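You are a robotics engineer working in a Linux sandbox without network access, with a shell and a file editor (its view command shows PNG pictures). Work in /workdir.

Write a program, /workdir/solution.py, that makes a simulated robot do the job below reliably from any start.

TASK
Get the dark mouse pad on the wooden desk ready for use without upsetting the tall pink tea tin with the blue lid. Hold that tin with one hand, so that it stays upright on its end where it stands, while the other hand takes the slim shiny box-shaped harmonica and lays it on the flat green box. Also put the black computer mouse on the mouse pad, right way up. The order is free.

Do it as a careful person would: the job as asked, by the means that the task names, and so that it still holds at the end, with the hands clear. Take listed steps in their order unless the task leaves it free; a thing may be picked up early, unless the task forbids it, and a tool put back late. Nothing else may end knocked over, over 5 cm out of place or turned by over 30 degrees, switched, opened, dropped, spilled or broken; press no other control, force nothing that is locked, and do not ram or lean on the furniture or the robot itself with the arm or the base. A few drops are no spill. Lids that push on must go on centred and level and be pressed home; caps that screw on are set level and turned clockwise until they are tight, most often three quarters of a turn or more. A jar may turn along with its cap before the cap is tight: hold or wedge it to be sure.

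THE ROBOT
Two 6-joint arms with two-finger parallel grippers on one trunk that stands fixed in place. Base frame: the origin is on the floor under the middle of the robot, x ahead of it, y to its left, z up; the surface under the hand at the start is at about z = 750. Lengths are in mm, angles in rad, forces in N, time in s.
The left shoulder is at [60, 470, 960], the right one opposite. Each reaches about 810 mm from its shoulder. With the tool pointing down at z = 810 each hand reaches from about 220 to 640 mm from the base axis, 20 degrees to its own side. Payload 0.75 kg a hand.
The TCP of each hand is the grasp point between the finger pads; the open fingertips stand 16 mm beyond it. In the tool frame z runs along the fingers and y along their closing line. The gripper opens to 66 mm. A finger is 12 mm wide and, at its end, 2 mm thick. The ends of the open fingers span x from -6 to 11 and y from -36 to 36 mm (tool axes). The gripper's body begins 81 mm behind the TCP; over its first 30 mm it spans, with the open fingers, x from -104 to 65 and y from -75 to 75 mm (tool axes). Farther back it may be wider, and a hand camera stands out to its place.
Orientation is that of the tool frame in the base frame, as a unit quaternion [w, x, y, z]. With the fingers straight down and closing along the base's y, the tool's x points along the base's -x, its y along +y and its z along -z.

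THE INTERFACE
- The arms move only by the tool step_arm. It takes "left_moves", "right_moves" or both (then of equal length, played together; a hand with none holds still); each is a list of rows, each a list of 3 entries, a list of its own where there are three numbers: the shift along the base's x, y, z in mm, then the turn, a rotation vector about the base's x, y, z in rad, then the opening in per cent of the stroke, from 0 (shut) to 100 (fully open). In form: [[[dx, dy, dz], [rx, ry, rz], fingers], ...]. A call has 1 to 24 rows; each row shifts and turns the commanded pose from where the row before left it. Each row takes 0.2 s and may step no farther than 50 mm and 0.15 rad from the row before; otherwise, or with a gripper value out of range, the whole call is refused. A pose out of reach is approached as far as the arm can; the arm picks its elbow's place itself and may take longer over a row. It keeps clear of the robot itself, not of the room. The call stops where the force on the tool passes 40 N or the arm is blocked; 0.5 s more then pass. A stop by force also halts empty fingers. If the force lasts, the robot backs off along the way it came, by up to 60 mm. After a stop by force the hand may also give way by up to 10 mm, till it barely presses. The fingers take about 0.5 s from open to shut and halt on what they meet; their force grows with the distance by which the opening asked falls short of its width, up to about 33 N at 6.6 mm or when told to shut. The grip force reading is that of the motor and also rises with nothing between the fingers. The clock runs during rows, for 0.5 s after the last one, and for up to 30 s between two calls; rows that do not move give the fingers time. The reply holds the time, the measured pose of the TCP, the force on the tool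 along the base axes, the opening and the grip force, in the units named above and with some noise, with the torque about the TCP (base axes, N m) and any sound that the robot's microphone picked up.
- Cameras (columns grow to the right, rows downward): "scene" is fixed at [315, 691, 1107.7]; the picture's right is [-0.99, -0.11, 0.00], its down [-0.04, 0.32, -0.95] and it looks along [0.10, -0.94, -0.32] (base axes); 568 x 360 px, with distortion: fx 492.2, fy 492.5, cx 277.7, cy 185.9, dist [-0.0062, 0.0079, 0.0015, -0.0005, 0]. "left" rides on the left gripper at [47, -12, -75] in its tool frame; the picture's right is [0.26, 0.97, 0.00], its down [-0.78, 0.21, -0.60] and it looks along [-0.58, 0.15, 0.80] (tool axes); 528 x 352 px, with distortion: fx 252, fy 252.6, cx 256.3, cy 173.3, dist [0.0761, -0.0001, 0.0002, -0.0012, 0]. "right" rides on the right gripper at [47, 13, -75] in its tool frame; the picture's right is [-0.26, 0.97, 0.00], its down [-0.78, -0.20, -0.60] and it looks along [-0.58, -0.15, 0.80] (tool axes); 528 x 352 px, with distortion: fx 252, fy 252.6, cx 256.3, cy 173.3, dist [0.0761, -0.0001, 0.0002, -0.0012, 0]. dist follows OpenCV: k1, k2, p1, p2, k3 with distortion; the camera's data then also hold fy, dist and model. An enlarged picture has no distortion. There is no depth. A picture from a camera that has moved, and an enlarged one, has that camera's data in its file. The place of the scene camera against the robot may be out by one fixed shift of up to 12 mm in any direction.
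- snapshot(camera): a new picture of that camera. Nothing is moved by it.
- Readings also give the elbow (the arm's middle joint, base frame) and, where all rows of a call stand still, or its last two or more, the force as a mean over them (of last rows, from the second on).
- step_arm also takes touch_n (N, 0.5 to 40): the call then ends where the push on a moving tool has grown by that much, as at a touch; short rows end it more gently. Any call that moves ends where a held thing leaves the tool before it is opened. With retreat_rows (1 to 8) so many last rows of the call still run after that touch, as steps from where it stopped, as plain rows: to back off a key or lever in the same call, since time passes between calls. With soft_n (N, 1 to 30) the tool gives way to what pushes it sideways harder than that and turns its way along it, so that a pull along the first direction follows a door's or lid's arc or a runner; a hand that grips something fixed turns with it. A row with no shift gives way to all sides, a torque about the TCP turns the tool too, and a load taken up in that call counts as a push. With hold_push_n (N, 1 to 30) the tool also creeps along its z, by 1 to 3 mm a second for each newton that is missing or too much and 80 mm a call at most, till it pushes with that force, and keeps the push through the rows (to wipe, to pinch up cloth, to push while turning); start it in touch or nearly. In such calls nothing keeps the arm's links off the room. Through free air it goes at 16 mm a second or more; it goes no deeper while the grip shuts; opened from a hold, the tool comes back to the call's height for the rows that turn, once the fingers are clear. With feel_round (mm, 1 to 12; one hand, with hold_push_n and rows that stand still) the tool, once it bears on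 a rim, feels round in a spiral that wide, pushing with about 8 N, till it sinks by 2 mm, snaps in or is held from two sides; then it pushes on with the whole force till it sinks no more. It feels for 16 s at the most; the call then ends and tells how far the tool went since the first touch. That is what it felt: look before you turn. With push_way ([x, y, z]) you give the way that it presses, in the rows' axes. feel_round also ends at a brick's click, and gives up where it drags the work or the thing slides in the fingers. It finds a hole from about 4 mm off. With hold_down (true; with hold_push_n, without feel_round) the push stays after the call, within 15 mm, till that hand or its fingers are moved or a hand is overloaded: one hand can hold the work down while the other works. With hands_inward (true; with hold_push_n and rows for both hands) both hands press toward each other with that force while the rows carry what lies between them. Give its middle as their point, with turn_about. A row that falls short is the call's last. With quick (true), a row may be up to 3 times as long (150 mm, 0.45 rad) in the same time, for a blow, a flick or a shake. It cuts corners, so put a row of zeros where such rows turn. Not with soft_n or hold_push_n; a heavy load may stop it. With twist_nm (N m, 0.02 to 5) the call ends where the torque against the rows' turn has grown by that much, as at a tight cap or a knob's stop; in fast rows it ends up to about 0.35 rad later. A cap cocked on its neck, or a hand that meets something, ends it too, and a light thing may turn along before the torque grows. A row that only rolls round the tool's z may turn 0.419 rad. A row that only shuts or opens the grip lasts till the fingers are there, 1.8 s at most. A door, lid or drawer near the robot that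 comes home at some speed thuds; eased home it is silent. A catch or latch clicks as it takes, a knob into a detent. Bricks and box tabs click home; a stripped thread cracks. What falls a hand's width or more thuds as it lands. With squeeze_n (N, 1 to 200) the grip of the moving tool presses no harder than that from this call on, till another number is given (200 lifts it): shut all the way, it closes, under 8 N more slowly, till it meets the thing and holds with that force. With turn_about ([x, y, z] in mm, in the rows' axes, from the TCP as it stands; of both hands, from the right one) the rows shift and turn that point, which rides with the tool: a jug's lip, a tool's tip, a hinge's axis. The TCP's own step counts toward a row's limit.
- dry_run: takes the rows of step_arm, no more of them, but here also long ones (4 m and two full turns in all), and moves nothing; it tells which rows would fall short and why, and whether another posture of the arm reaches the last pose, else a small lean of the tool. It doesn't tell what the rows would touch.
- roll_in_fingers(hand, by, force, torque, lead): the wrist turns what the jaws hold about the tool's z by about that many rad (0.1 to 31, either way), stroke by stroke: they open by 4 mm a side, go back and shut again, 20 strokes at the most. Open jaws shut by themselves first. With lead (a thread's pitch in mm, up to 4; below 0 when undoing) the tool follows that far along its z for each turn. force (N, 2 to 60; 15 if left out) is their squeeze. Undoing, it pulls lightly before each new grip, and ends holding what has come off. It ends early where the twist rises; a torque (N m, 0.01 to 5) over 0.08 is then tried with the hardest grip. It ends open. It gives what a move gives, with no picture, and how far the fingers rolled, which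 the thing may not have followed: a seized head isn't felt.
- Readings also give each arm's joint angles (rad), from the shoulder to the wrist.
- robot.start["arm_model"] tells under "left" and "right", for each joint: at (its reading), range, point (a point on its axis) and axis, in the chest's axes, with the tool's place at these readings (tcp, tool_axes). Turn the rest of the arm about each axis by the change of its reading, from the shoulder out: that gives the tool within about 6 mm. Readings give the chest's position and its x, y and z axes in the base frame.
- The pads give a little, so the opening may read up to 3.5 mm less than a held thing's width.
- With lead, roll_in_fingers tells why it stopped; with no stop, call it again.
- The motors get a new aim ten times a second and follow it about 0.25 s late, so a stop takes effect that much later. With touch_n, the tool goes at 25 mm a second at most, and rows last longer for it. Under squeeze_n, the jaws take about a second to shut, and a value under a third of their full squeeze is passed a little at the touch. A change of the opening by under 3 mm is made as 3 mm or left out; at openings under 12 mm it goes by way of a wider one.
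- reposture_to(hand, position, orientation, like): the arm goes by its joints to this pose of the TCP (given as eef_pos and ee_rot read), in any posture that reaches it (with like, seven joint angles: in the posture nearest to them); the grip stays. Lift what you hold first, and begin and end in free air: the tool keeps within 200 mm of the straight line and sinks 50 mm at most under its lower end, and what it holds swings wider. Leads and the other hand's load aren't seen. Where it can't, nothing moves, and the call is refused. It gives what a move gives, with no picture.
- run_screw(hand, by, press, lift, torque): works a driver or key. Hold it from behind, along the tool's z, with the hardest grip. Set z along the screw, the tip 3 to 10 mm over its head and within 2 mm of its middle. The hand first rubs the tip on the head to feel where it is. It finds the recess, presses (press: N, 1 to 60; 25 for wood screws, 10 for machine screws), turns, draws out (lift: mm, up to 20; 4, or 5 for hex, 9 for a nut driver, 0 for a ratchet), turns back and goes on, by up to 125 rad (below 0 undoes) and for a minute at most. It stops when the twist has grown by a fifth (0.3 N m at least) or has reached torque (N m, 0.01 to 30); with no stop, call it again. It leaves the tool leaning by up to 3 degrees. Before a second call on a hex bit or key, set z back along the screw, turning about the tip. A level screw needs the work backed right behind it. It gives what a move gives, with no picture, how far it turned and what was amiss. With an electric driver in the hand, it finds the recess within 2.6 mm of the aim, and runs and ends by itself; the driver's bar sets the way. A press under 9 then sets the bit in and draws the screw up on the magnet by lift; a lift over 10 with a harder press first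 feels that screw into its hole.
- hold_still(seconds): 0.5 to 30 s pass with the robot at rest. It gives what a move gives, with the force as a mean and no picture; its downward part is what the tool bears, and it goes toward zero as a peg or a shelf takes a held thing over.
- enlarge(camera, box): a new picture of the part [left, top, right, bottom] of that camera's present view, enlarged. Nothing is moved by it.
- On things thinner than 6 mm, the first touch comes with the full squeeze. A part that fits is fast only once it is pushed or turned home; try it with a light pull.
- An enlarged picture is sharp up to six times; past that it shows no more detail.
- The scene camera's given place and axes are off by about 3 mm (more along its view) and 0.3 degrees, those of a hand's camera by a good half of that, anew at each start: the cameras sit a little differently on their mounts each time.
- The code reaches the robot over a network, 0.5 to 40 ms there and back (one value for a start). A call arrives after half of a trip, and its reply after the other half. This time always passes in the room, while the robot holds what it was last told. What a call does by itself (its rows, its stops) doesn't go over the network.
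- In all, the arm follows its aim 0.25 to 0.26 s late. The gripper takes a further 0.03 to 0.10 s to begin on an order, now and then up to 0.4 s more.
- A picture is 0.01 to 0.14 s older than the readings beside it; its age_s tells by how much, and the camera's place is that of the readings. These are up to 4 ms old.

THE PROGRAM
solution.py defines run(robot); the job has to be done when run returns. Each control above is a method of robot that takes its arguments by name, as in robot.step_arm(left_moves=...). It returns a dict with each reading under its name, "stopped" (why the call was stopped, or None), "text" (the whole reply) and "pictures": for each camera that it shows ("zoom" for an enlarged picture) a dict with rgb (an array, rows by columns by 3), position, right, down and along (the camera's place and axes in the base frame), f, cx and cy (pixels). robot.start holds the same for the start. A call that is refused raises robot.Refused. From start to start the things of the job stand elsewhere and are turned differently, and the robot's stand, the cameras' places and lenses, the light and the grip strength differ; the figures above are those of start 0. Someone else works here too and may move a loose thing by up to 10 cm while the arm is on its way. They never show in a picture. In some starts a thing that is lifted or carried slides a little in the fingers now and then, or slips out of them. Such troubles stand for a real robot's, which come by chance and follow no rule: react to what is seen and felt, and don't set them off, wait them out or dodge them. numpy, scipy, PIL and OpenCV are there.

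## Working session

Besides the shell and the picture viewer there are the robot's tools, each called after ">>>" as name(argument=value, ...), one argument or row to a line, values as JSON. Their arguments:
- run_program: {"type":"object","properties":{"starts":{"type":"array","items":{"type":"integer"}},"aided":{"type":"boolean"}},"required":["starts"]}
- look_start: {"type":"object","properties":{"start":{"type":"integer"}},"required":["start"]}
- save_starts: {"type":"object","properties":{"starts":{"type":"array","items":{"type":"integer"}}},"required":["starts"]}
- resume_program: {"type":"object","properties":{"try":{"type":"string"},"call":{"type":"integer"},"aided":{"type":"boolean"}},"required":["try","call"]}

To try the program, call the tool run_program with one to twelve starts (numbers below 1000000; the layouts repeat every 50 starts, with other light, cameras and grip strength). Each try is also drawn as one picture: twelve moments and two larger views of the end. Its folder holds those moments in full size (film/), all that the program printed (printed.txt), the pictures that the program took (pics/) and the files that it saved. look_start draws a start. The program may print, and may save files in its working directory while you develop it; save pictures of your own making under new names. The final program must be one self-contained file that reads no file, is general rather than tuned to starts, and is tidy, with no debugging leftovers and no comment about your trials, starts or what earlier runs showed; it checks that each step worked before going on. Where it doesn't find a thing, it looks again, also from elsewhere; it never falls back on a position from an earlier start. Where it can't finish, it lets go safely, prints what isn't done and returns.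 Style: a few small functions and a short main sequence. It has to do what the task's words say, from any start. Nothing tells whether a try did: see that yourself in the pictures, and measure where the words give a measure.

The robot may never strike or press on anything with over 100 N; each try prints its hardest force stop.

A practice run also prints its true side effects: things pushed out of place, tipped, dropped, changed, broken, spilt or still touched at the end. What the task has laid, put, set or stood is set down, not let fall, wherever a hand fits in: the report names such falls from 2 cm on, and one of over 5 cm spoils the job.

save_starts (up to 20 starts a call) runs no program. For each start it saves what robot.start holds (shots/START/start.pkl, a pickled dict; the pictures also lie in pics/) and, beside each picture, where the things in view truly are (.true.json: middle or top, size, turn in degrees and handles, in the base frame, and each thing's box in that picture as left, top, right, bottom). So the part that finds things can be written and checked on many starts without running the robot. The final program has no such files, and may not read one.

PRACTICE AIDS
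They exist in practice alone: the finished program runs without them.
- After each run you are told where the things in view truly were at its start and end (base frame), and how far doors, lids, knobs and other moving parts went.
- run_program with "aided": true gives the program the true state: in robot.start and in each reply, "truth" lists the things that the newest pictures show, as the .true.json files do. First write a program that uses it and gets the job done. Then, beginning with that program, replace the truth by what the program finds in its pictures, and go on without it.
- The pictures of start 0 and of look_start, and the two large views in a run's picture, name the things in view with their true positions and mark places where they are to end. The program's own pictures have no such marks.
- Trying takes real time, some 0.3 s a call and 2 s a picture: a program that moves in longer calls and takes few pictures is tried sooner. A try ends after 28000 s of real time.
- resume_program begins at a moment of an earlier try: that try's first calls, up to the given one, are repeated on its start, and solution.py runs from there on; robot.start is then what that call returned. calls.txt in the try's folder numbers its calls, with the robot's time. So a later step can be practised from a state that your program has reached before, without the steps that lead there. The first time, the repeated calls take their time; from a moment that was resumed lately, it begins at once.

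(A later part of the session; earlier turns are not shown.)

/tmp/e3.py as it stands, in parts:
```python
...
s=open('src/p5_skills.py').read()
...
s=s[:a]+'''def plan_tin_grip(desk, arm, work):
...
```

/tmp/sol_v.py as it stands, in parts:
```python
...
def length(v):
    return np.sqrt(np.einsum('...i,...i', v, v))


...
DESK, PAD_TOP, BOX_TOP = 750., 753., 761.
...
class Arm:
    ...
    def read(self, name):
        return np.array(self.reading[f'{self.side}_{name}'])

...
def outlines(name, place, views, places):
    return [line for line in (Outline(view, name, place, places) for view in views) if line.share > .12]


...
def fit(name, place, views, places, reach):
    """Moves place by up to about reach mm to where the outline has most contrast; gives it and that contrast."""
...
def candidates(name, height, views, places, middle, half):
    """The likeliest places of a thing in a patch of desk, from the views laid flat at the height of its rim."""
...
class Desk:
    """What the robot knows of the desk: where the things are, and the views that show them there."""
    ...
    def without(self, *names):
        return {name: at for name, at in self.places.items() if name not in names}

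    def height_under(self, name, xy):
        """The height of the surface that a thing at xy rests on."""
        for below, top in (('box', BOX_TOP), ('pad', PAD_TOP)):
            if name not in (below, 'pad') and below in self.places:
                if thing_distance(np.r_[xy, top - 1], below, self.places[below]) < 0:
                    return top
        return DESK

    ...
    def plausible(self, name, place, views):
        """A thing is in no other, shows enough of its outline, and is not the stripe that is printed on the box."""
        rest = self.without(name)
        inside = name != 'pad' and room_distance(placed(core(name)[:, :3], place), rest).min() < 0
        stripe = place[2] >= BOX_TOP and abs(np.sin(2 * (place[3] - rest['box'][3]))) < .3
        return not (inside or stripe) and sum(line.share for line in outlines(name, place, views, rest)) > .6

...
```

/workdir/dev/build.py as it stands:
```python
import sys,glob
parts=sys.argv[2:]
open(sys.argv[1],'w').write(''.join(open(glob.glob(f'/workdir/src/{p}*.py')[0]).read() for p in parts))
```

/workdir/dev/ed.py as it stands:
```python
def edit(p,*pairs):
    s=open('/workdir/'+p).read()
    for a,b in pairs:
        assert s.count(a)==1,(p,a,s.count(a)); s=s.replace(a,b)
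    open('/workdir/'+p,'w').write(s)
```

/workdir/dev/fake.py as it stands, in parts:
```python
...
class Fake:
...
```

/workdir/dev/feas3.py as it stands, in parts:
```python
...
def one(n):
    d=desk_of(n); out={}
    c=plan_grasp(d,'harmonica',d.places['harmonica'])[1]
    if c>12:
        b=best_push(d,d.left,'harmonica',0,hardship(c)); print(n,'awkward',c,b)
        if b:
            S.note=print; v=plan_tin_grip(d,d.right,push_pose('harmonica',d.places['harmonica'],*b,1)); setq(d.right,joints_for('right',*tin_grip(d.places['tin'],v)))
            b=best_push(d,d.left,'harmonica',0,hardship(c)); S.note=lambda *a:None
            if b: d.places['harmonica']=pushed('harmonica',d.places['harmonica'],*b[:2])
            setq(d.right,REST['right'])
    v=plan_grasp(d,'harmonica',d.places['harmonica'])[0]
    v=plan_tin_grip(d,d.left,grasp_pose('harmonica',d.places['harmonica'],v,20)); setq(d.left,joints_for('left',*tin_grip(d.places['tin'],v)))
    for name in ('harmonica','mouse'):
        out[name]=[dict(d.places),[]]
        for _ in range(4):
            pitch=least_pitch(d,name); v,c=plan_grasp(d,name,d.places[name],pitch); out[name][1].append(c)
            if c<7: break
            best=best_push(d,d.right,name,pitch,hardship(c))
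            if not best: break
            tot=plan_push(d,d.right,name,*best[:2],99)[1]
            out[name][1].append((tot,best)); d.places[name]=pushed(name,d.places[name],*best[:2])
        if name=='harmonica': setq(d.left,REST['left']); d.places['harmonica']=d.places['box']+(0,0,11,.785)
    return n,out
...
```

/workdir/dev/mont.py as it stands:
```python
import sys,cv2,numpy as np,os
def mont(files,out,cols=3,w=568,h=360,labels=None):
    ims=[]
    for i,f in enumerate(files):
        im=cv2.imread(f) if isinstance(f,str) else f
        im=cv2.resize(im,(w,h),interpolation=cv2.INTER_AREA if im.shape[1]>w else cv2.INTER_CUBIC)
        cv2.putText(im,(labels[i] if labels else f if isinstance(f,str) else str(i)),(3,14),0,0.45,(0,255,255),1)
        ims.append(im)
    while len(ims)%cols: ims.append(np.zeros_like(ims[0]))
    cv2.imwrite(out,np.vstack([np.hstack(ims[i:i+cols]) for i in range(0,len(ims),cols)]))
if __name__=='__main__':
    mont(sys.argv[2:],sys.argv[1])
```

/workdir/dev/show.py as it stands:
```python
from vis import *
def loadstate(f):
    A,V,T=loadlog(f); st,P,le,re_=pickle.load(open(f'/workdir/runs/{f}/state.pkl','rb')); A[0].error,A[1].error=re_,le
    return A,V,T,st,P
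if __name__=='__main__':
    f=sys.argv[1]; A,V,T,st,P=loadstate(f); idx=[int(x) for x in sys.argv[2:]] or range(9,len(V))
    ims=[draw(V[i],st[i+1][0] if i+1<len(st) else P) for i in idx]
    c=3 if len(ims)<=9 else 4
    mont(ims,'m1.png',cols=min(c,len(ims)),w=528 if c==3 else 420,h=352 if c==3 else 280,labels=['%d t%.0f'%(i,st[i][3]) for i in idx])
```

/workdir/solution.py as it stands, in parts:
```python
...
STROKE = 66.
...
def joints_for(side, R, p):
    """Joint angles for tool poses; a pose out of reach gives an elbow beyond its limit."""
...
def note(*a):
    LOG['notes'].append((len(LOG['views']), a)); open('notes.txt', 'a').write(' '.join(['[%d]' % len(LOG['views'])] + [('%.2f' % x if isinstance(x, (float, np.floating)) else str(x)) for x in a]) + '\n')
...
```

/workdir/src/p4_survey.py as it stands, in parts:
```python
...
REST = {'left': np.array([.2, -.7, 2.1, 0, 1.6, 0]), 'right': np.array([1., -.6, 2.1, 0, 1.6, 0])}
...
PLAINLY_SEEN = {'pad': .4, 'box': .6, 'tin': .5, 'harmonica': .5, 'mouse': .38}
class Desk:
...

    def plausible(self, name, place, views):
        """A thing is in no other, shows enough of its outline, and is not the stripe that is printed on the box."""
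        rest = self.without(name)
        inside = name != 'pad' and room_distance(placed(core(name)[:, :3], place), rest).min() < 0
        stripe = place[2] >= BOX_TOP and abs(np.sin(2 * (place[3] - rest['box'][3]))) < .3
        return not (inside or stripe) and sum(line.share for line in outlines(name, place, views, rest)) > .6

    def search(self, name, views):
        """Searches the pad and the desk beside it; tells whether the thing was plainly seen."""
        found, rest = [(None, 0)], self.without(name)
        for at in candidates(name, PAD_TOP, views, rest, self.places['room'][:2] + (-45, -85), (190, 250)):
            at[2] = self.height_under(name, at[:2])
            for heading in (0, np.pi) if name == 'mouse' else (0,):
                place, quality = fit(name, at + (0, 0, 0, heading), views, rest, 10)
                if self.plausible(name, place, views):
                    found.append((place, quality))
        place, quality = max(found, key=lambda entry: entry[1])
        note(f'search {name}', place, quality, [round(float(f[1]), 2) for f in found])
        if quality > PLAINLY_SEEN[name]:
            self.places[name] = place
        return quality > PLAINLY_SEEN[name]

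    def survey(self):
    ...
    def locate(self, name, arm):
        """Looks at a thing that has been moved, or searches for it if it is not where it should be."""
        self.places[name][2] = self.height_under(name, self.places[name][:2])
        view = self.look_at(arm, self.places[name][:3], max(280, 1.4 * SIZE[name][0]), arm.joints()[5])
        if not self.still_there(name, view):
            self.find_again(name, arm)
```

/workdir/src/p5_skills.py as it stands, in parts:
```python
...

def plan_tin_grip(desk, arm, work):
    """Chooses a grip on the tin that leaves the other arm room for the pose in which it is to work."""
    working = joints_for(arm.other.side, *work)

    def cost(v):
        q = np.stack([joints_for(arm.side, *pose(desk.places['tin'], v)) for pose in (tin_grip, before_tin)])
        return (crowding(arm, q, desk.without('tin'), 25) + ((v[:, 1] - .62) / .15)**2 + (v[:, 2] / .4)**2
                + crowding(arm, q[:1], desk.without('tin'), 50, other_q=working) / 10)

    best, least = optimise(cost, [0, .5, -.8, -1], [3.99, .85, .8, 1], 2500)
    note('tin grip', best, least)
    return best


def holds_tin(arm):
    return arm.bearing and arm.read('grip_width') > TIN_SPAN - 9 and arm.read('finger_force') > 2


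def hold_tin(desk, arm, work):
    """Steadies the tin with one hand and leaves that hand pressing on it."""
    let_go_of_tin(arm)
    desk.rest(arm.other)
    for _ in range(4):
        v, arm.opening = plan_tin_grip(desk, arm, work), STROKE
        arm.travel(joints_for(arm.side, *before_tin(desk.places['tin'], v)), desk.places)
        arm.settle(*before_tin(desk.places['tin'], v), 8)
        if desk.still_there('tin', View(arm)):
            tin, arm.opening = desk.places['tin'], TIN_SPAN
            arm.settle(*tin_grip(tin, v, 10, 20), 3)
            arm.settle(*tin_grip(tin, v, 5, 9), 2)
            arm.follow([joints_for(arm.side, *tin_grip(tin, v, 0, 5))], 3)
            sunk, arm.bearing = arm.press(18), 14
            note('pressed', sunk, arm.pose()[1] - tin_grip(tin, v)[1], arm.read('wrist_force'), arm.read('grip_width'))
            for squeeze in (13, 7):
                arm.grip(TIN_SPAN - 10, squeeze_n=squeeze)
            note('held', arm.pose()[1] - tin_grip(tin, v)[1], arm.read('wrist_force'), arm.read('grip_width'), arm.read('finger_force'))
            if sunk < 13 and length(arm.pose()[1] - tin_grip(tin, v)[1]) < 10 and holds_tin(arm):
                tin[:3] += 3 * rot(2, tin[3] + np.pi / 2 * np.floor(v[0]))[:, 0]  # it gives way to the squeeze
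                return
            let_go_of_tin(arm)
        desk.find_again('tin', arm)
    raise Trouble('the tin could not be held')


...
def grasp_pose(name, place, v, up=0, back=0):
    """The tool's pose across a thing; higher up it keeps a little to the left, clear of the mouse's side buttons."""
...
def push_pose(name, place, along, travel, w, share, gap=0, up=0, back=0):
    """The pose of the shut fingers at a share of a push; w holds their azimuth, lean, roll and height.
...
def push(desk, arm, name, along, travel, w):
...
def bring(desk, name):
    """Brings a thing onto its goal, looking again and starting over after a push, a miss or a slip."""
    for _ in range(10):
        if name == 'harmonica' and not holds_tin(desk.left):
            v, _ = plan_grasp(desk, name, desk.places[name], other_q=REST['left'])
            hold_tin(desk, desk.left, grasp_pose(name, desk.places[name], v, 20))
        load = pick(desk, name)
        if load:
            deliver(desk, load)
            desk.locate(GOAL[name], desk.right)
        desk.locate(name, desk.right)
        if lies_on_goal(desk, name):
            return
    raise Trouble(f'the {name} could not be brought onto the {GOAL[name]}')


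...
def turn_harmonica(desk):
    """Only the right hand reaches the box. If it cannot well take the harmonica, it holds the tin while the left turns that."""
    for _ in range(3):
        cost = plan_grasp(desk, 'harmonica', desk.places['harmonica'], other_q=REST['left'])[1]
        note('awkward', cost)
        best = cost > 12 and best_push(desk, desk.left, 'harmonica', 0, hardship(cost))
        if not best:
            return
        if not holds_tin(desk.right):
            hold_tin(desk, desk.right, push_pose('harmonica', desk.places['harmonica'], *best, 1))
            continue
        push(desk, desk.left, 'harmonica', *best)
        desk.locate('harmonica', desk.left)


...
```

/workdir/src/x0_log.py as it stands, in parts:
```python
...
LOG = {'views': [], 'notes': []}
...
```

View /workdir/m1.png

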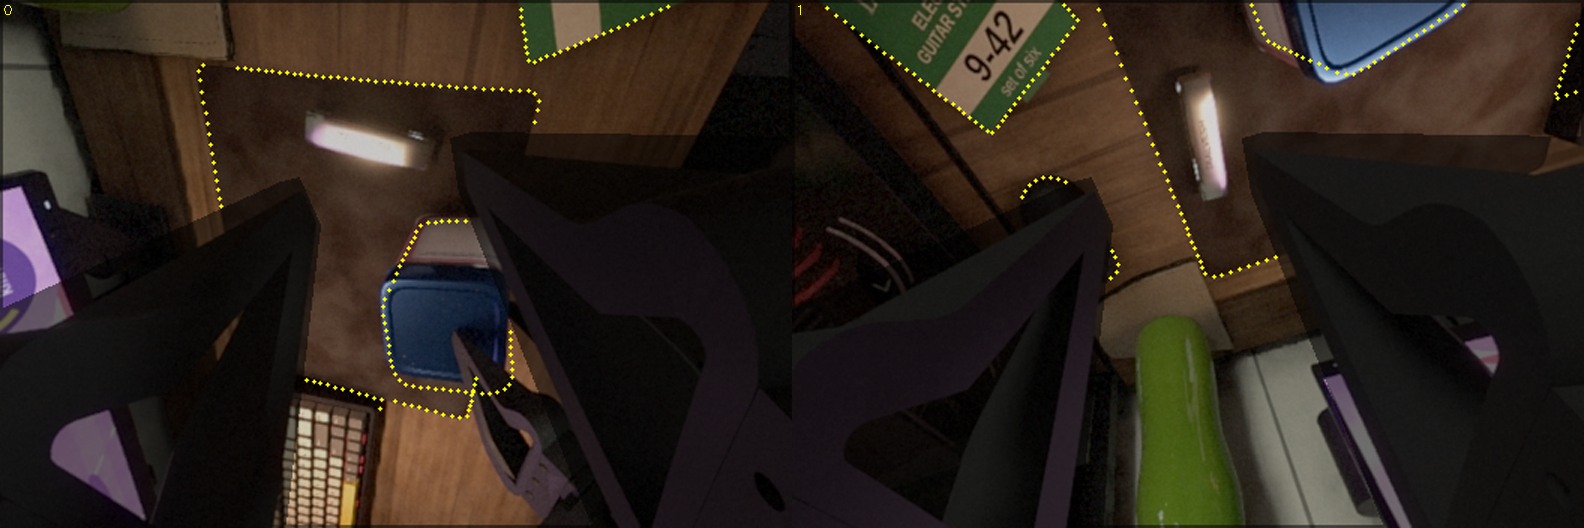

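```bash
cd /workdir/dev; export OMP_NUM_THREADS=1 OPENBLAS_NUM_THREADS=1; cat vis.py | head -60; grep -h "search" ../runs/02[4-9]*/notes.txt ../runs/030*/notes.txt | grep -vE '^\[(3|8|11)\]' | cut -c1-150
```

```text
import sys,time,pickle,types,importlib,subprocess,glob
subprocess.run('python /workdir/dev/build.py /tmp/sol_v.py p1 p2 p3 p4',shell=True); sys.path.insert(0,'/tmp')
from sol_v import *
import sol_v as S; S.note=lambda *a:None
from lib import truth,padxy,bright
from mont import mont
from feas2 import places_of
np.set_printoptions(precision=2,suppress=True,linewidth=200)
def loadlog(f):
    start,pad,m,L=pickle.load(open(f'/workdir/runs/{f}/log.pkl','rb'))
    rb=types.SimpleNamespace(start=start); A={h:Arm(rb,h) for h in ('right','left')}; V=[]
    for h,q,oq,w,pic in L:
        rb.snapshot=lambda camera:{'pictures':{h:pic}}; A[h].reading={h+'_joint angles':np.insert(q*JOINT_SIGNS[h],2,0),h+'_grip_width':w}
        v=View(A[h]); v.rgb=pic['rgb']; V.append(v)
    n=int(f.split('start')[1])%50
    return list(A.values()),V,places_of(truth(n),padxy(n))
def draw(v,places,k=1):
    im=bright(v.rgb,.7); im[v.open<.5]//=2; im=cv2.resize(im,None,fx=k,fy=k,interpolation=cv2.INTER_CUBIC)
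    for n,at in [kv for kv in places.items() if kv[0]!='room']:
        for u in Outline(v,n,at,places).pixels: cv2.circle(im,tuple(np.rint((u+.5)*k-.5).astype(int)),1,(0,255,255),-1)
    return im
def rel(at,pad): return np.r_[((at[:3]-pad[:3])@rot(2,pad[3]))[:2],np.degrees(at[3]-pad[3])]
PER={'box':90,'tin':90,'harmonica':180,'mouse':360}
def err(n,P,T):
    e=rel(P[n],P['pad'])-rel(T[n],T['pad']); e[2]=(e[2]+PER[n]/2)%PER[n]-PER[n]/2; return e
if __name__=='__main__':
  ims=[]
  for f in sys.argv[1:]:
    A,V,T=loadlog(f); t=time.time()
    c=[fit('pad',at,V[:1],{},25) for at in candidates('pad',DESK,V[:1],{},(520,80),(170,260))]; print(c)
    P={'pad':max(c,key=lambda a:a[1])[0]}
    for i in range(len(V)):
        calibrate(A,V[:i+1],P); print(i,P['pad']-T['pad'],np.degrees(V[i].arm.error[:9]),V[i].arm.error[9:],'%.1f'%(time.time()-t))
    for n in ('tin','box','harmonica','mouse'):
        c=[fit(n,at,V,P,10) for at in candidates(n,T[n][2],V,P,P['pad'][:2]+(-45,-85),(190,250))]
        P[n]=max(c,key=lambda a:a[1])[0]; print(n,err(n,P,T),np.array([a[1] for a in c]),'%.1f'%(time.time()-t))
    calibrate(A,V,P); print(P['pad']-T['pad'],[(np.degrees(a.error[:9]),a.error[9:]) for a in A])
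    ims+=[draw(v,P) for v in V]
  mont(ims[:9],'m1.png',cols=3,w=528,h=352)
[1] search tin [494.92  68.3  753.     0.7 ] 0.90 [0.0, 0.9, 0.9, 0.24]
[6] search tin [496.77  73.25 753.     0.74] 0.86 [0.0, 0.86, 0.52, 0.39, 0.18]
[9] search tin [491.98  76.3  753.     0.75] 0.89 [0.0, 0.89, 0.32, 0.54, 0.31]
[9] search box [ 405.08 -202.4   750.     -0.01] 0.88 [0.0, 0.88, 0.41, 0.43, 0.35]
[9] search mouse [ 542.35 -194.68  750.      7.04] 0.81 [0.0, 0.67, 0.81, 0.59, 0.46]
[9] search harmonica [605.68  23.7  753.     1.91] 0.83 [0.0, 0.83, 0.56, 0.61]
[25] search mouse [502.48 -60.8  753.     0.53] 0.53 [0.0, 0.53, 0.46, 0.33, 0.31]
[1] search tin [ 461.26 -155.54  750.      0.2 ] 0.30 [0.0, 0.17, 0.24, 0.3, 0.29]
[6] search tin [504.56 162.8  753.     0.93] 0.88 [0.0, 0.87, 0.88, 0.3, 0.13]
[9] search tin [490.42 171.01 753.     0.92] 0.81 [0.0, 0.81, 0.42, 0.37, 0.15]
[9] search box [ 319.83 -183.57  750.      0.03] 0.83 [0.0, 0.83, 0.65, 0.35, 0.32]
[9] search mouse [ 558.97 -143.74  750.      1.63] 0.77 [0.0, 0.77, 0.66]
[9] search harmonica [545.05  80.9  753.     0.17] 0.81 [0.0, 0.81, 0.71, 0.66]
[18] search mouse [ 547.58 -153.65  750.      1.91] 0.80 [0.0, 0.8, 0.67, 0.41, 0.34, 0.2, 0.34, 0.33, 0.25]
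[24] search mouse [ 554.27 -160.61  750.      2.48] 0.77 [0.0, 0.77, 0.64, 0.42, 0.38, 0.31, 0.24, 0.41, 0.47]
[1] search tin [574.4  165.91 753.     1.09] 0.87 [0.0, 0.87, 0.72, 0.15, 0.17]
[6] search tin [567.48 164.94 753.     1.05] 0.83 [0.0, 0.83, 0.83, 0.26, 0.09]
[9] search tin [557.29 172.41 753.     1.08] 0.74 [0.0, 0.74, 0.73, 0.45, 0.33]
[9] search box [ 385.27 -162.07  750.      0.63] 0.87 [0.0, 0.87, 0.46, 0.49, 0.32]
[9] search mouse [ 616.61 -152.08  750.      4.65] 0.78 [0.0, 0.78, 0.63]
[9] search harmonica [562.37  24.08 753.     2.27] 0.74 [0.0, 0.74, 0.49, 0.57]
[14] search box [ 435.6  -197.3   750.      1.04] 0.40 [0.0, 0.4, 0.21, 0.17, 0.18]
[16] search box [ 435.42 -197.43  750.      1.05] 0.35 [0.0, 0.35]
[18] search box [ 435.75 -197.61  750.      1.04] 0.37 [0.0, 0.37, 0.23, 0.14]
[1] search tin [469.17  59.34 753.     0.99] 0.84 [0.0, 0.84, 0.09, 0.31, 0.54]
[6] search tin [420.1  49.  753.    1.1] 0.90 [0.0, 0.9, 0.81, 0.34, 0.22]
[9] search tin [420.64  48.71 753.     1.09] 0.88 [0.0, 0.88, 0.48, 0.34, 0.36]
[9] search box [ 331.43 -139.97  750.      0.11] 0.88 [0.0, 0.88, 0.41, 0.5, 0.35]
[9] search mouse [ 510.75 -124.63  750.      0.2 ] 0.82 [0.0, 0.82, 0.7, 0.41, 0.51, 0.45, 0.7, 0.77]
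[9] search harmonica [556.06  57.82 753.     3.07] 0.77 [0.0, 0.77, 0.67, 0.6]
[14] search box [ 331.26 -141.06  750.      0.1 ] 0.65 [0.0, 0.65, 0.41, 0.18, 0.34]
[17] search box [ 332.81 -138.28  750.      0.11] 0.65 [0.0, 0.65, 0.36, 0.17, 0.17]
[20] search box [ 331.81 -137.75  750.      0.12] 0.65 [0.0, 0.65, 0.39, 0.26, 0.25]
[1] search tin [414.2   45.23 753.     0.07] 0.85 [0.0, 0.85, 0.26, 0.23, 0.2]
[6] search tin [414.07  45.72 753.     0.13] 0.79 [0.0, 0.79, 0.44, 0.4, 0.38]
[9] search tin [404.26  50.08 753.     0.17] 0.81 [0.0, 0.81, 0.4, 0.42, 0.33]
[9] search box [ 359.46 -162.34  750.      0.43] 0.88 [0.0, 0.88, 0.5, 0.47, 0.32]
[9] search mouse [ 535.68 -178.69  750.      0.02] 0.85 [0.0, 0.85, 0.75, 0.53, 0.46]
[9] search harmonica [545.76  58.51 753.     2.15] 0.86 [0.0, 0.86, 0.59, 0.61]
[14] search harmonica [572.38  71.09 753.     2.11] 0.96 [0.0, 0.96, 0.65, 0.68, 0.58]
[18] search harmonica [595.04  80.14 753.     2.05] 0.91 [0.0, 0.91, 0.67, 0.69, 0.5]
[1] search tin [571.46 221.27 753.     1.29] 0.92 [0.0, 0.92, 0.25, 0.85]
[6] search tin [577.43 212.91 753.     1.21] 0.89 [0.0, 0.89, 0.89, 0.38, 0.61]
[9] search tin [571.31 216.64 753.     1.23] 0.87 [0.0, 0.87, 0.87, 0.3, 0.34]
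[9] search box [ 390.93 -112.16  750.      0.95] 0.85 [0.0, 0.85, 0.53, 0.44, 0.31]
[9] search mouse [ 565.19 -116.51  750.      4.59] 0.68 [0.0, 0.55, 0.68]
[9] search harmonica [447.57 116.16 753.     0.42] 0.72 [0.0, 0.72, 0.45]
[24] search mouse [ 552.3  -123.87  750.      4.9 ] 0.80 [0.0, 0.8, 0.62, 0.39, 0.31, 0.29, 0.37, 0.31, 0.31]
[30] search mouse [ 544.89 -133.95  750.      5.15] 0.76 [0.0, 0.76, 0.59, 0.31, 0.29, 0.31, 0.27, 0.46]
[1] search tin [404.87  -9.81 753.     0.52] 0.28 [0.0, 0.25, 0.28, 0.11, 0.18]
[6] search tin [418.78 153.96 753.     1.19] 0.86 [0.0, 0.86, 0.53, 0.17, 0.22]
[9] search tin [407.3  159.53 753.     1.21] 0.90 [0.0, 0.9, 0.49, 0.4, 0.5]
[9] search box [ 319.74 -151.42  750.      1.1 ] 0.83 [0.0, 0.83, 0.46, 0.41, 0.25]
[9] search mouse [ 534.27 -142.58  750.      1.85] 0.79 [0.0, 0.79, 0.66, 0.63, 0.3]
[9] search harmonica [511.09  47.39 753.     2.19] 0.82 [0.0, 0.82, 0.54, 0.63]
[23] search mouse [522.64 -34.66 753.     0.31] 0.48 [0.0, 0.48, 0.45, 0.33, 0.26]
[1] search tin [574.4  165.91 753.     1.09] 0.87 [0.0, 0.87, 0.72, 0.15, 0.17]
[6] search tin [568.13 165.44 753.     1.05] 0.84 [0.0, 0.84, 0.84, 0.5, 0.12]
[9] search tin [560.31 171.84 753.     1.08] 0.74 [0.0, 0.74, 0.74, 0.43, 0.36]
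[9] search box [ 387.01 -162.35  750.      0.63] 0.87 [0.0, 0.87, 0.45, 0.49, 0.41]
[9] search mouse [ 618.38 -153.53  750.      4.65] 0.76 [0.0, 0.76, 0.64]
[9] search harmonica [564.97  23.33 753.     2.28] 0.71 [0.0, 0.71, 0.41, 0.47]
[1] search tin [570.83 158.76 753.     1.03] 0.91 [0.0, 0.91, 0.91, 0.3, 0.29]
[6] search tin [575.12 154.62 753.     0.94] 0.87 [0.0, 0.87, 0.87, 0.58, 0.31]
[9] search tin [564.4  162.06 753.     0.99] 0.77 [0.0, 0.77, 0.77, 0.3, 0.42]
[9] search box [ 352.49 -178.47  750.      0.2 ] 0.90 [0.0, 0.9, 0.43, 0.36, 0.44]
[9] search mouse [ 531.75 -163.25  750.      3.23] 0.75 [0.0, 0.75, 0.7, 0.52, 0.46, 0.45, 0.52]
[9] search harmonica [470.42   5.69 753.     1.81] 0.74 [0.0, 0.74, 0.55, 0.54]
[1] search tin [567.11 133.29 753.     0.94] 0.91 [0.0, 0.91, 0.91, 0.16, 0.27]
[6] search tin [574.94 138.86 753.     0.9 ] 0.83 [0.0, 0.82, 0.83, 0.34, 0.23]
[9] search tin [567.4  144.92 753.     0.94] 0.72 [0.0, 0.72, 0.63, 0.42, 0.4]
[9] search box [ 369.11 -180.24  750.      1.46] 0.89 [0.0, 0.89, 0.49, 0.44, 0.27]
[9] search mouse [ 516.33 -169.41  750.      0.63] 0.82 [0.0, 0.82, 0.68, 0.44, 0.37, 0.38]
[9] search harmonica [440.44 142.04 753.     0.99] 0.65 [0.0, 0.65, 0.43, 0.33]
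[17] search mouse [ 503.76 -132.24  750.      0.27] 0.78 [0.0, 0.78, 0.68, 0.67, 0.69]
[1] search tin [418.36  46.61 753.     0.12] 0.87 [0.0, 0.85, 0.22, 0.25, 0.87]
[6] search tin [415.43  46.   753.     0.15] 0.78 [0.0, 0.78, 0.42, 0.31, 0.41]
[9] search tin [405.14  51.7  753.     0.18] 0.82 [0.0, 0.82, 0.37, 0.4, 0.34]
[9] search box [ 360.94 -160.29  750.      0.43] 0.88 [0.0, 0.88, 0.52, 0.46, 0.33]
[9] search mouse [ 536.71 -176.55  750.      0.02] 0.86 [0.0, 0.86, 0.75, 0.57, 0.51]
[9] search harmonica [546.54  59.72 753.     2.16] 0.87 [0.0, 0.87, 0.62, 0.67]
[14] search harmonica [583.73  80.46 753.     1.63] 0.92 [0.0, 0.92, 0.77, 0.66, 0.48]
[17] search tin [421.64  42.14 753.     0.14] 0.98 [0.0, 0.98, 0.18, 0.63]
[1] search tin [656.91 -77.02 753.     1.6 ] 0.23 [0.0, 0.23, 0.12, -0.01]
[6] search tin [501.77 183.67 753.    -0.08] 0.87 [0.0, 0.87, 0.86, 0.43, 0.16]
[9] search tin [487.12 192.1  753.    -0.06] 0.84 [0.0, 0.84, 0.63, 0.43, 0.27]
[9] search box [ 366.4  -148.33  750.      0.14] 0.87 [0.0, 0.87, 0.45, 0.49, 0.4]
[9] search mouse [ 537.84 -168.85  750.      3.33] 0.73 [0.0, 0.73, 0.68, 0.58, 0.52, 0.48, 0.68]
[9] search harmonica [404.85  12.19 753.     1.32] 0.81 [0.0, 0.81, 0.52]
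[1] search tin [573.51 164.64 753.     1.07] 0.89 [0.0, 0.89, 0.74, 0.19, 0.3]
[6] search tin [567.45 165.53 753.     1.06] 0.85 [0.0, 0.85, 0.85, 0.45, 0.07]
[9] search tin [559.71 170.44 753.     1.07] 0.75 [0.0, 0.74, 0.75, 0.33, 0.36]
[9] search box [ 386.21 -162.91  750.      0.63] 0.86 [0.0, 0.86, 0.44, 0.47]
[9] search mouse [ 617.95 -154.54  750.      4.63] 0.75 [0.0, 0.75, 0.63]
[9] search harmonica [563.98  21.79 753.     2.27] 0.68 [0.0, 0.68, 0.37, 0.44]
[18] search mouse [ 600.43 -168.69  750.      5.12] 0.71 [0.0, 0.71, 0.58, 0.53, 0.42, 0.33, 0.28]
[1] search tin [656.86 -77.16 753.     1.6 ] 0.23 [0.0, 0.23, 0.13, -0.01]
[6] search tin [501.09 181.39 753.     1.49] 0.86 [0.0, 0.86, 0.86, 0.42, 0.16]
[9] search tin [485.71 189.86 753.    -0.06] 0.85 [0.0, 0.85, 0.61, 0.42, 0.28]
[9] search box [ 365.63 -149.85  750.      0.13] 0.86 [0.0, 0.86, 0.5, 0.43, 0.26]
[9] search mouse [ 537.46 -170.35  750.      3.33] 0.73 [0.0, 0.73, 0.68, 0.56, 0.53, 0.46, 0.7]
[9] search harmonica [403.72  11.05 753.     1.32] 0.82 [0.0, 0.82, 0.54, 0.55]
[1] search tin [648.   231.04 753.     1.44] 0.10 [0.0, 0.1, 0.07]
[6] search tin [587.62 103.84 750.     1.1 ] 0.24 [0.0, 0.24, 0.15, 0.22, 0.1]
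[1] search tin [371.58  -8.51 750.     1.08] 0.27 [0.0, 0.23, 0.27, 0.08, 0.15]
[6] search tin [450.53 188.74 753.     0.72] 0.81 [0.0, 0.81, 0.32, 0.16, 0.22]
[9] search tin [444.03 190.99 753.     0.71] 0.86 [0.0, 0.86, 0.28, 0.57, 0.24]
[9] search box [ 336.58 -111.65  750.      0.3 ] 0.84 [0.0, 0.84, 0.55, 0.44, 0.36]
[9] search mouse [ 495.52 -143.56  750.      2.82] 0.73 [0.0, 0.73, 0.62, 0.45, 0.62]
[9] search harmonica [447.21  61.26 753.     2.68] 0.77 [0.0, 0.77, 0.53, 0.45]
[1] search tin [685.16 -71.64 753.    -0.  ] 0.22 [0.0, 0.22, 0.01, 0.21, 0.14]
[6] search tin [479.67 172.43 753.     0.96] 0.87 [0.0, 0.86, 0.87, 0.41, 0.24]
[9] search tin [471.24 181.93 753.     0.94] 0.86 [0.0, 0.86, 0.36, 0.63, 0.18]
[9] search box [ 380.59 -187.32  750.      0.11] 0.78 [0.0, 0.78, 0.42, 0.42, 0.24]
[9] search mouse [ 531.87 -144.15  750.      3.76] 0.79 [0.0, 0.79, 0.65, 0.37, 0.33]
[9] search harmonica [551.72 -35.92 753.     0.03] 0.67 [0.0, 0.67, 0.51, 0.52]
[18] search harmonica [ 384.17 -185.2   761.      2.56] 0.54 [0.0, 0.54, 0.46, 0.44]
[22] search mouse [ 530.91 -203.38  750.      2.73] 0.68 [0.0, 0.68, 0.52, 0.35, 0.34, 0.32, 0.19, 0.36, 0.29]
[1] search tin [534.54  90.03 753.     0.03] 0.87 [0.0, 0.87, 0.86, 0.22, 0.59]
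[6] search tin [533.51  86.3  753.     0.1 ] 0.79 [0.0, 0.79, 0.75, 0.78, 0.2]
[9] search tin [528.33  89.02 753.     0.12] 0.80 [0.0, 0.8, 0.4, 0.62, 0.29]
[9] search box [ 381.18 -153.06  750.      0.19] 0.87 [0.0, 0.87, 0.49, 0.41, 0.4]
[9] search mouse [ 534.01 -186.49  750.      0.48] 0.70 [0.0, 0.7, 0.6, 0.48, 0.41, 0.23, 0.28]
[9] search harmonica [403.56  -7.43 753.     1.17] 0.81 [0.0, 0.81, 0.54]
[18] search mouse [ 526.81 -144.46  750.      0.22] 0.79 [0.0, 0.79, 0.67, 0.5, 0.44, 0.37, 0.24]
[14] search tin [419.46 103.95 753.     1.06] 0.40 [0.0, 0.4, 0.34, 0.27, 0.29]
[16] search tin [413.29  91.92 753.     0.99] 0.52 [0.0, 0.52, 0.36, 0.35, 0.29]
[23] search tin [402.22  79.92 753.     1.06] 0.87 [0.0, 0.87, 0.25, 0.44, 0.4]
[28] search mouse [ 527.01 -191.58  750.      2.5 ] 0.73 [0.0, 0.73, 0.61, 0.51, 0.43]
[20] search mouse [ 468.61 -134.68  750.      0.28] 0.82 [0.0, 0.82, 0.71, 0.71, 0.65, 0.51, 0.46, 0.21, 0.36]
[28] search harmonica [ 414.19 -224.27  761.      0.79] 0.52 [0.0, 0.52]
[25] search harmonica [ 430.04 -171.67  761.      0.67] 0.56 [0.0, 0.56]
[18] search tin [427.23  35.94 753.     0.92] 0.92 [0.0, 0.92, 0.34, 0.33, 0.25]
[17] search tin [423.48  48.78 753.     0.09] 0.96 [0.0, 0.96, 0.17, 0.65, 0.29]
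[25] search mouse [499.51 -12.85 753.     0.96] 0.54 [0.0, 0.54, 0.54, 0.4, 0.39]
[16] search harmonica [521.13  33.56 753.     2.83] 0.77 [0.0, 0.77, 0.58]
[22] search harmonica [508.99 242.25 753.    -0.01] 0.85 [0.0, 0.77, 0.63, 0.57, 0.85]
```

```bash
cd /workdir/dev; export OMP_NUM_THREADS=1 OPENBLAS_NUM_THREADS=1; cat > rs.py <<'E'
"""re-search candidates in logged pairs of views"""
from show import *
import re,multiprocessing as mp
N={'harmonica':'harmonica','mouse':'wireless mouse','tin':'tea tin','box':'green string box'}
def one(f):
    ev=[(int(a),b) for a,b in re.findall(r'\[(\d+)\] search (\w+)',open(f'/workdir/runs/{f}/notes.txt').read()) if int(a)>11]
    if not ev: return []
    A,V,T,st,P=loadstate(f); out=[]
    for i,name in ev:
        d=Desk.__new__(Desk); d.places=st[i-1][0]; views=V[i-2:i]; rest=d.without(name)
        tr=[t for t in st[i-1][2] or [] if t['name']==N[name]]; tr=np.array(tr[0].get('centre'))[:2] if tr else np.zeros(2)
        L=[]
        for at in candidates(name,PAD_TOP,views,rest,d.places['room'][:2]+(-45,-85),(190,250)):
            at[2]=d.height_under(name,at[:2]); best=None
            for h in (0,np.pi) if name=='mouse' else (0,):
                p,q=fit(name,at+(0,0,0,h),views,rest,10)
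                if d.plausible(name,p,views) and (best is None or q>best[1]): best=(p,q)
            if best and best[1]>.38:
                p,q=best; L.append('%s(%.0f,%.0f) q%.2f s%.1f d%.0f'%('*' if length(p[:2]-tr)<16 else '',*(p-d.places['pad'])[:2],q,sum(l.share for l in outlines(name,p,views,rest)),length(p[:2]-d.places[name][:2]) if name in d.places else -1))
        out.append(f'{f} {i} {name[:3]} '+' | '.join(L))
    return out
if __name__=='__main__':
    fs=[f.split('/')[-2] for f in sorted(glob.glob('/workdir/runs/0[23]*/state.pkl')) if int(f.split('/')[-2][:3])>=int(sys.argv[1])]
    with mp.Pool(2) as pool:
        for o in pool.imap(one,fs):
            for l in o: print(l,flush=True)
E
python rs.py 22
```

```text
multiprocessing.pool.RemoteTraceback: 
"""
Traceback (most recent call last):
  File "/workdir/dev/rs.py", line 11, in one
    tr=[t for t in st[i-1][2] or [] if t['name']==N[name]]; tr=np.array(tr[0].get('centre'))[:2] if tr else np.zeros(2)
                                                  ~^^^^^^
KeyError: 'pad'
"""

The above exception was the direct cause of the following exception:

Traceback (most recent call last):
  File "/workdir/dev/rs.py", line 25, in <module>
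    for o in pool.imap(one,fs):
             ~~~~~~~~~^^^^^^^^
KeyError: 'pad'
```

```bash
cd /workdir/dev; export OMP_NUM_THREADS=1 OPENBLAS_NUM_THREADS=1; sed -i "s/if int(a)>11\]/if int(a)>11 and b in N]/" rs.py; python rs.py 22
```

```text
022_start11 34 mou *(63,-230) q0.70 s2.0 d12 | *(63,-223) q0.43 s2.0 d16
022_start11 38 mou *(73,-221) q0.70 s2.0 d15 | *(73,-214) q0.51 s2.0 d19
022_start11 48 mou *(66,-207) q0.76 s2.0 d15 | *(67,-202) q0.56 s2.0 d16 | *(66,-214) q0.53 s2.0 d15
022_start11 54 mou *(-9,-177) q0.62 s1.8 d33 | *(-15,-178) q0.43 s1.7 d39
022_start18 16 har *(-142,-254) q0.72 s2.0 d9 | (-163,-233) q0.47 s2.0 d21
022_start18 18 har *(-142,-252) q0.79 s1.0 d8 | (-235,-155) q0.44 s1.0 d127
022_start18 20 har (-228,97) q0.43 s1.0 d354 | (-228,146) q0.42 s1.0 d401
022_start18 24 mou *(-23,-188) q0.67 s2.0 d23 | *(-21,-187) q0.64 s2.0 d22
022_start20 14 har *(55,-45) q0.91 s2.0 d19 | *(56,-54) q0.68 s2.0 d17 | *(54,-37) q0.79 s2.0 d23
022_start20 26 mou *(31,-271) q0.73 s2.0 d10 | *(28,-265) q0.43 s2.0 d3
022_start29 25 mou (-69,54) q0.48 s0.7 d158 | *(-18,-108) q0.52 s2.0 d13
022_start34 22 mou *(27,-269) q0.78 s2.0 d11
022_start7 20 mou *(35,-223) q0.70 s2.0 d22 | *(27,-223) q0.49 s2.0 d14 | *(39,-223) q0.66 s2.0 d25
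024_start0 25 mou *(-62,-100) q0.53 s2.0 d12
024_start11 18 mou *(42,-246) q0.80 s2.0 d29 | *(46,-261) q0.40 s2.0 d29
024_start11 24 mou *(48,-253) q0.77 s2.0 d17 | *(39,-249) q0.42 s2.0 d17 | *(53,-255) q0.47 s2.0 d19
024_start20 14 box *(-114,-285) q0.41 s1.4 d61
024_start20 16 box 
024_start20 18 box 
024_start27 14 box *(-170,-232) q0.65 s1.6 d1 | (-128,-229) q0.41 s1.6 d42
024_start27 17 box *(-169,-230) q0.65 s1.6 d3
024_start27 20 box *(-170,-229) q0.64 s1.6 d1 | (-128,-225) q0.38 s1.6 d41
024_start29 14 har *(68,-18) q0.96 s2.0 d29 | (79,-37) q0.65 s2.0 d36 | (55,2) q0.68 s2.0 d36 | (94,-58) q0.58 s1.9 d57
024_start29 18 har *(91,-10) q0.90 s2.0 d25 | (100,-27) q0.67 s2.0 d33 | (83,6) q0.69 s2.0 d30 | (105,-38) q0.56 s2.0 d42
024_start34 24 mou *(46,-264) q0.80 s2.0 d29 | (24,-293) q0.39 s2.0 d24
024_start34 30 mou *(39,-274) q0.76 s2.0 d26 | (-26,-342) q0.46 s0.9 d72
025_start17 23 mou *(20,-123) q0.48 s2.0 d28
025_start28 17 mou *(-6,-220) q0.78 s2.0 d12 | *(-3,-219) q0.69 s2.0 d12
025_start29 14 har *(78,-11) q0.93 s1.9 d41 | *(79,-22) q0.74 s1.9 d38 | (77,5) q0.70 s1.8 d51 | (80,-54) q0.50 s2.0 d44
025_start29 17 tin *(-84,-50) q0.98 s1.7 d16 | *(-83,-56) q0.63 s1.7 d21
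026_start20 18 mou *(49,-254) q0.71 s2.0 d21 | *(47,-250) q0.54 s2.0 d21
026_start38 18 har *(-171,-273) q0.54 s2.0 d2 | (-190,-261) q0.46 s1.9 d23 | (-237,45) q0.44 s1.0 d326
026_start38 22 mou *(-25,-291) q0.68 s2.0 d15
026_start39 18 mou *(14,-232) q0.79 s2.0 d16 | *(6,-233) q0.50 s2.0 d18
027_start16 14 tin (-67,49) q0.40 s2.0 d11
027_start16 16 tin *(-65,33) q0.80 s0.8 d14
027_start16 23 tin (-85,25) q0.88 s1.5 d20 | (-92,21) q0.46 s1.6 d28 | (-76,40) q0.39 s1.5 d14
027_start16 28 mou (44,-243) q0.73 s2.0 d32 | (37,-241) q0.51 s2.0 d30
028_start26 20 mou *(-37,-225) q0.82 s2.0 d23 | *(-33,-224) q0.71 s2.0 d22 | *(-45,-227) q0.51 s2.0 d25
028_start31 28 har *(-135,-261) q0.52 s2.0 d1
028_start37 25 har *(-126,-258) q0.56 s2.0 d1
029_start27 18 tin *(-76,-53) q0.92 s1.7 d16
029_start29 17 tin *(-82,-42) q0.97 s1.8 d17 | *(-81,-46) q0.66 s1.7 d19
029_start29 25 mou *(-11,-99) q0.54 s1.9 d6 | (2,-134) q0.40 s2.0 d40
030_start29 16 har *(16,-55) q0.77 s2.0 d17 | (44,-64) q0.48 s2.0 d20
030_start29 22 har *(-14,-123) q0.77 s2.0 d17 | (5,-125) q0.63 s2.0 d35 | *(-22,-123) q0.57 s2.0 d10 | (4,153) q0.82 s0.8 d284
```

```bash
cd /workdir/dev; export OMP_NUM_THREADS=1 OPENBLAS_NUM_THREADS=1; python - <<'E'
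from ed import edit
edit('src/p4_survey.py',('''    def plausible(self, name, place, views):
        """A thing is in no other, shows enough of its outline, and is not the stripe that is printed on the box."""
''','''    def plausible(self, name, place):
        """A thing is in no other, and is not the stripe that is printed on the box."""
'''),('''        return not (inside or stripe) and sum(line.share for line in outlines(name, place, views, rest)) > .6
''','''        return not (inside or stripe)
'''),('''        """Searches the pad and the desk beside it; tells whether the thing was plainly seen."""
        found, rest = [(None, 0)], self.without(name)
''','''        """Searches the pad and the desk beside it, favouring the last known place; tells whether the thing was seen."""
        found, rest = [], self.without(name)
'''),('''                if self.plausible(name, place, views):
                    found.append((place, quality))
        place, quality = max(found, key=lambda entry: entry[1])
        note(f'search {name}', place, quality, [round(float(f[1]), 2) for f in found])
        if quality > PLAINLY_SEEN[name]:
            self.places[name] = place
        return quality > PLAINLY_SEEN[name]
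''','''                quality *= min(sum(line.share for line in outlines(name, place, views, rest)) / 1.5, 1)
                if quality > PLAINLY_SEEN[name] and self.plausible(name, place):
                    found.append((quality - length(place[:2] - self.places.get(name, place)[:2]) / 800, place))
        if found:
            self.places[name] = max(found, key=lambda entry: entry[0])[1]
        note(f'search {name}', self.places.get(name), [round(float(f[0]), 2) for f in found])
        return bool(found)
'''))
edit('src/p5_skills.py',('''def plan_tin_grip(desk, arm, work):
    """Chooses a grip on the tin that leaves the other arm room for the pose in which it is to work."""
    working = joints_for(arm.other.side, *work)

''','''def plan_tin_grip(desk, arm, working):
    """Chooses a grip on the tin that leaves the other arm room for the joint angles at which it is to work."""
'''),('def hold_tin(desk, arm, work):','def hold_tin(desk, arm, working):'),('plan_tin_grip(desk, arm, work), STROKE','plan_tin_grip(desk, arm, working), STROKE'),
("hold_tin(desk, desk.left, grasp_pose(name, desk.places[name], v, 20))","hold_tin(desk, desk.left, joints_for('right', *grasp_pose(name, desk.places[name], v, 20)))"),
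('''        if not holds_tin(desk.right):
            hold_tin(desk, desk.right, push_pose('harmonica', desk.places['harmonica'], *best, 1))
            continue
        push(desk, desk.left, 'harmonica', *best)
        desk.locate('harmonica', desk.left)
''','''        if holds_tin(desk.right):
            push(desk, desk.left, 'harmonica', *best)
            desk.locate('harmonica', desk.left)
        else:
            hold_tin(desk, desk.right, REST['left'])
'''))
edit('dev/feas3.py',("push_pose('harmonica',d.places['harmonica'],*b,1))","REST['left'])"),("grasp_pose('harmonica',d.places['harmonica'],v,20))","joints_for('right',*grasp_pose('harmonica',d.places['harmonica'],v,20)))"))
E
cd ..; python dev/build.py solution.py p1 p2 p3 p4 p5 x0; cd dev; time python fake.py 4 6
```

```text
 4  27s rows 899 views 21 [7, 84, 52] | ti 0.0 gr 0.7 ca 0.3 gr 0.9 ca 1.3 | har 2 mouse [-27. -80.] 
 6  27s rows 940 views 21 [10, 71, 26] | ti 6.2 gr 0.1 ca 0.8 gr 1.7 ca 1.1 | har 6 mouse [-27. -77.] 
real	0m27.732s
user	0m48.947s
sys	0m4.546s
```

```bash
cd /workdir/dev; export OMP_NUM_THREADS=1 OPENBLAS_NUM_THREADS=1; cat > mv.py <<'E'
"""flow with a thing moved just after a given view"""
import fake,sys,numpy as np
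from fake import S,Fake
def job(a):
    n,name,view,d=a
    class F(Fake):
        def step_arm(s,**k):
            if len(S.LOG['views'])>=view and not getattr(s,'done',0):
                s.done=1
                for k2 in ([name] if name!='pad' else ['pad','tin']): s.P[k2]=s.P[k2]+d
            return Fake.step_arm(s,**k)
    fake.Fake=F
    return '%s@%d '%(name,view)+fake.one(n)
if __name__=='__main__':
    import multiprocessing as mp
    J=[(4,'tin',11,(-90,-20,0,.4)),(54,'harmonica',12,(70,40,0,.6)),(104,'box',12,(40,-70,0,.3)),(154,'mouse',15,(-60,-40,0,.5)),(204,'harmonica',5,(70,40,0,.6)),(254,'tin',5,(-90,-20,0,.4)),(304,'mouse',8,(-60,-40,0,.5)),(354,'tin',16,(-60,-70,0,.4)),(404,'harmonica',9,(70,40,0,.6)),(454,'tin',9,(-30,-10,0,.2))]
    with mp.Pool(2) as pool:
        for o in pool.imap(job,J): print(o,flush=True)
E
time python mv.py
```

```text
tin@11  4  30s rows 990 views 24 [7, 98, 25] | ti 0.0 ti 0.1 gr 0.7 ca 0.3 gr 0.9 ca 2.1 | har 2 mouse [-33. -79.] 
harmonica@12 54  30s rows 1033 views 26 [7, 55, 52] | ti 0.0 gr 0.7 gr 1.3 ca 2.8 gr 1.0 ca 1.0 | har 3 mouse [-37. -58.] 
box@12 104  40s rows 1359 views 35 [7, 85, 51] | ti 0.0 gr 0.7 ca 0.2 gr 0.4 gr 0.3 ca 20.4 gr 0.9 ca 1.3 | har 21 mouse [-36. -70.] 
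mouse@15 154  80s rows 1321 views 32 [-6, 84, 52] | ti 0.0 gr 0.7 ca 0.3 gr 0.9 gr 87.1 sh 4.6 gr 47.4 sh 3.8 gr 0.9 ca 1.7 | har 3 mouse [-52. -67.] 
harmonica@5 204  28s rows 917 views 21 [7, 59, 52] | ti 0.0 gr 1.3 ca 2.8 gr 0.9 ca 1.2 | har 3 mouse [-39. -67.] 
tin@5 254  28s rows 886 views 21 [7, 97, 23] | ti 0.1 gr 0.7 ca 0.2 gr 0.9 ca 1.2 | har 2 mouse [-42. -65.] 
mouse@8 304  83s rows 1306 views 32 [-6, 85, 52] | ti 0.0 gr 0.7 ca 0.3 gr 0.9 gr 84.2 sh 4.2 gr 42.2 sh 3.5 gr 0.8 ca 1.2 | har 2 mouse [-34. -73.] 
tin@16 354  28s rows 908 views 21 [7, 82, 49] | ti 0.0 gr 0.7 ca 0.7 gr 1.0 ca 1.2 | har 2 mouse [-39. -69.] 
harmonica@9 404  32s rows 1013 views 26 [7, 55, 52] | ti 0.0 gr 0.7 gr 1.3 ca 3.4 gr 0.9 ca 1.3 | har 3 mouse [-35. -79.] 
tin@9 454  30s rows 1015 views 23 [7, 57, 22] | ti 0.0 gr 0.6 ca 0.3 gr 0.9 ca 1.8 | har 4 mouse [-30. -75.] 
real	3m35.864s
user	6m10.987s
sys	0m30.379s
```

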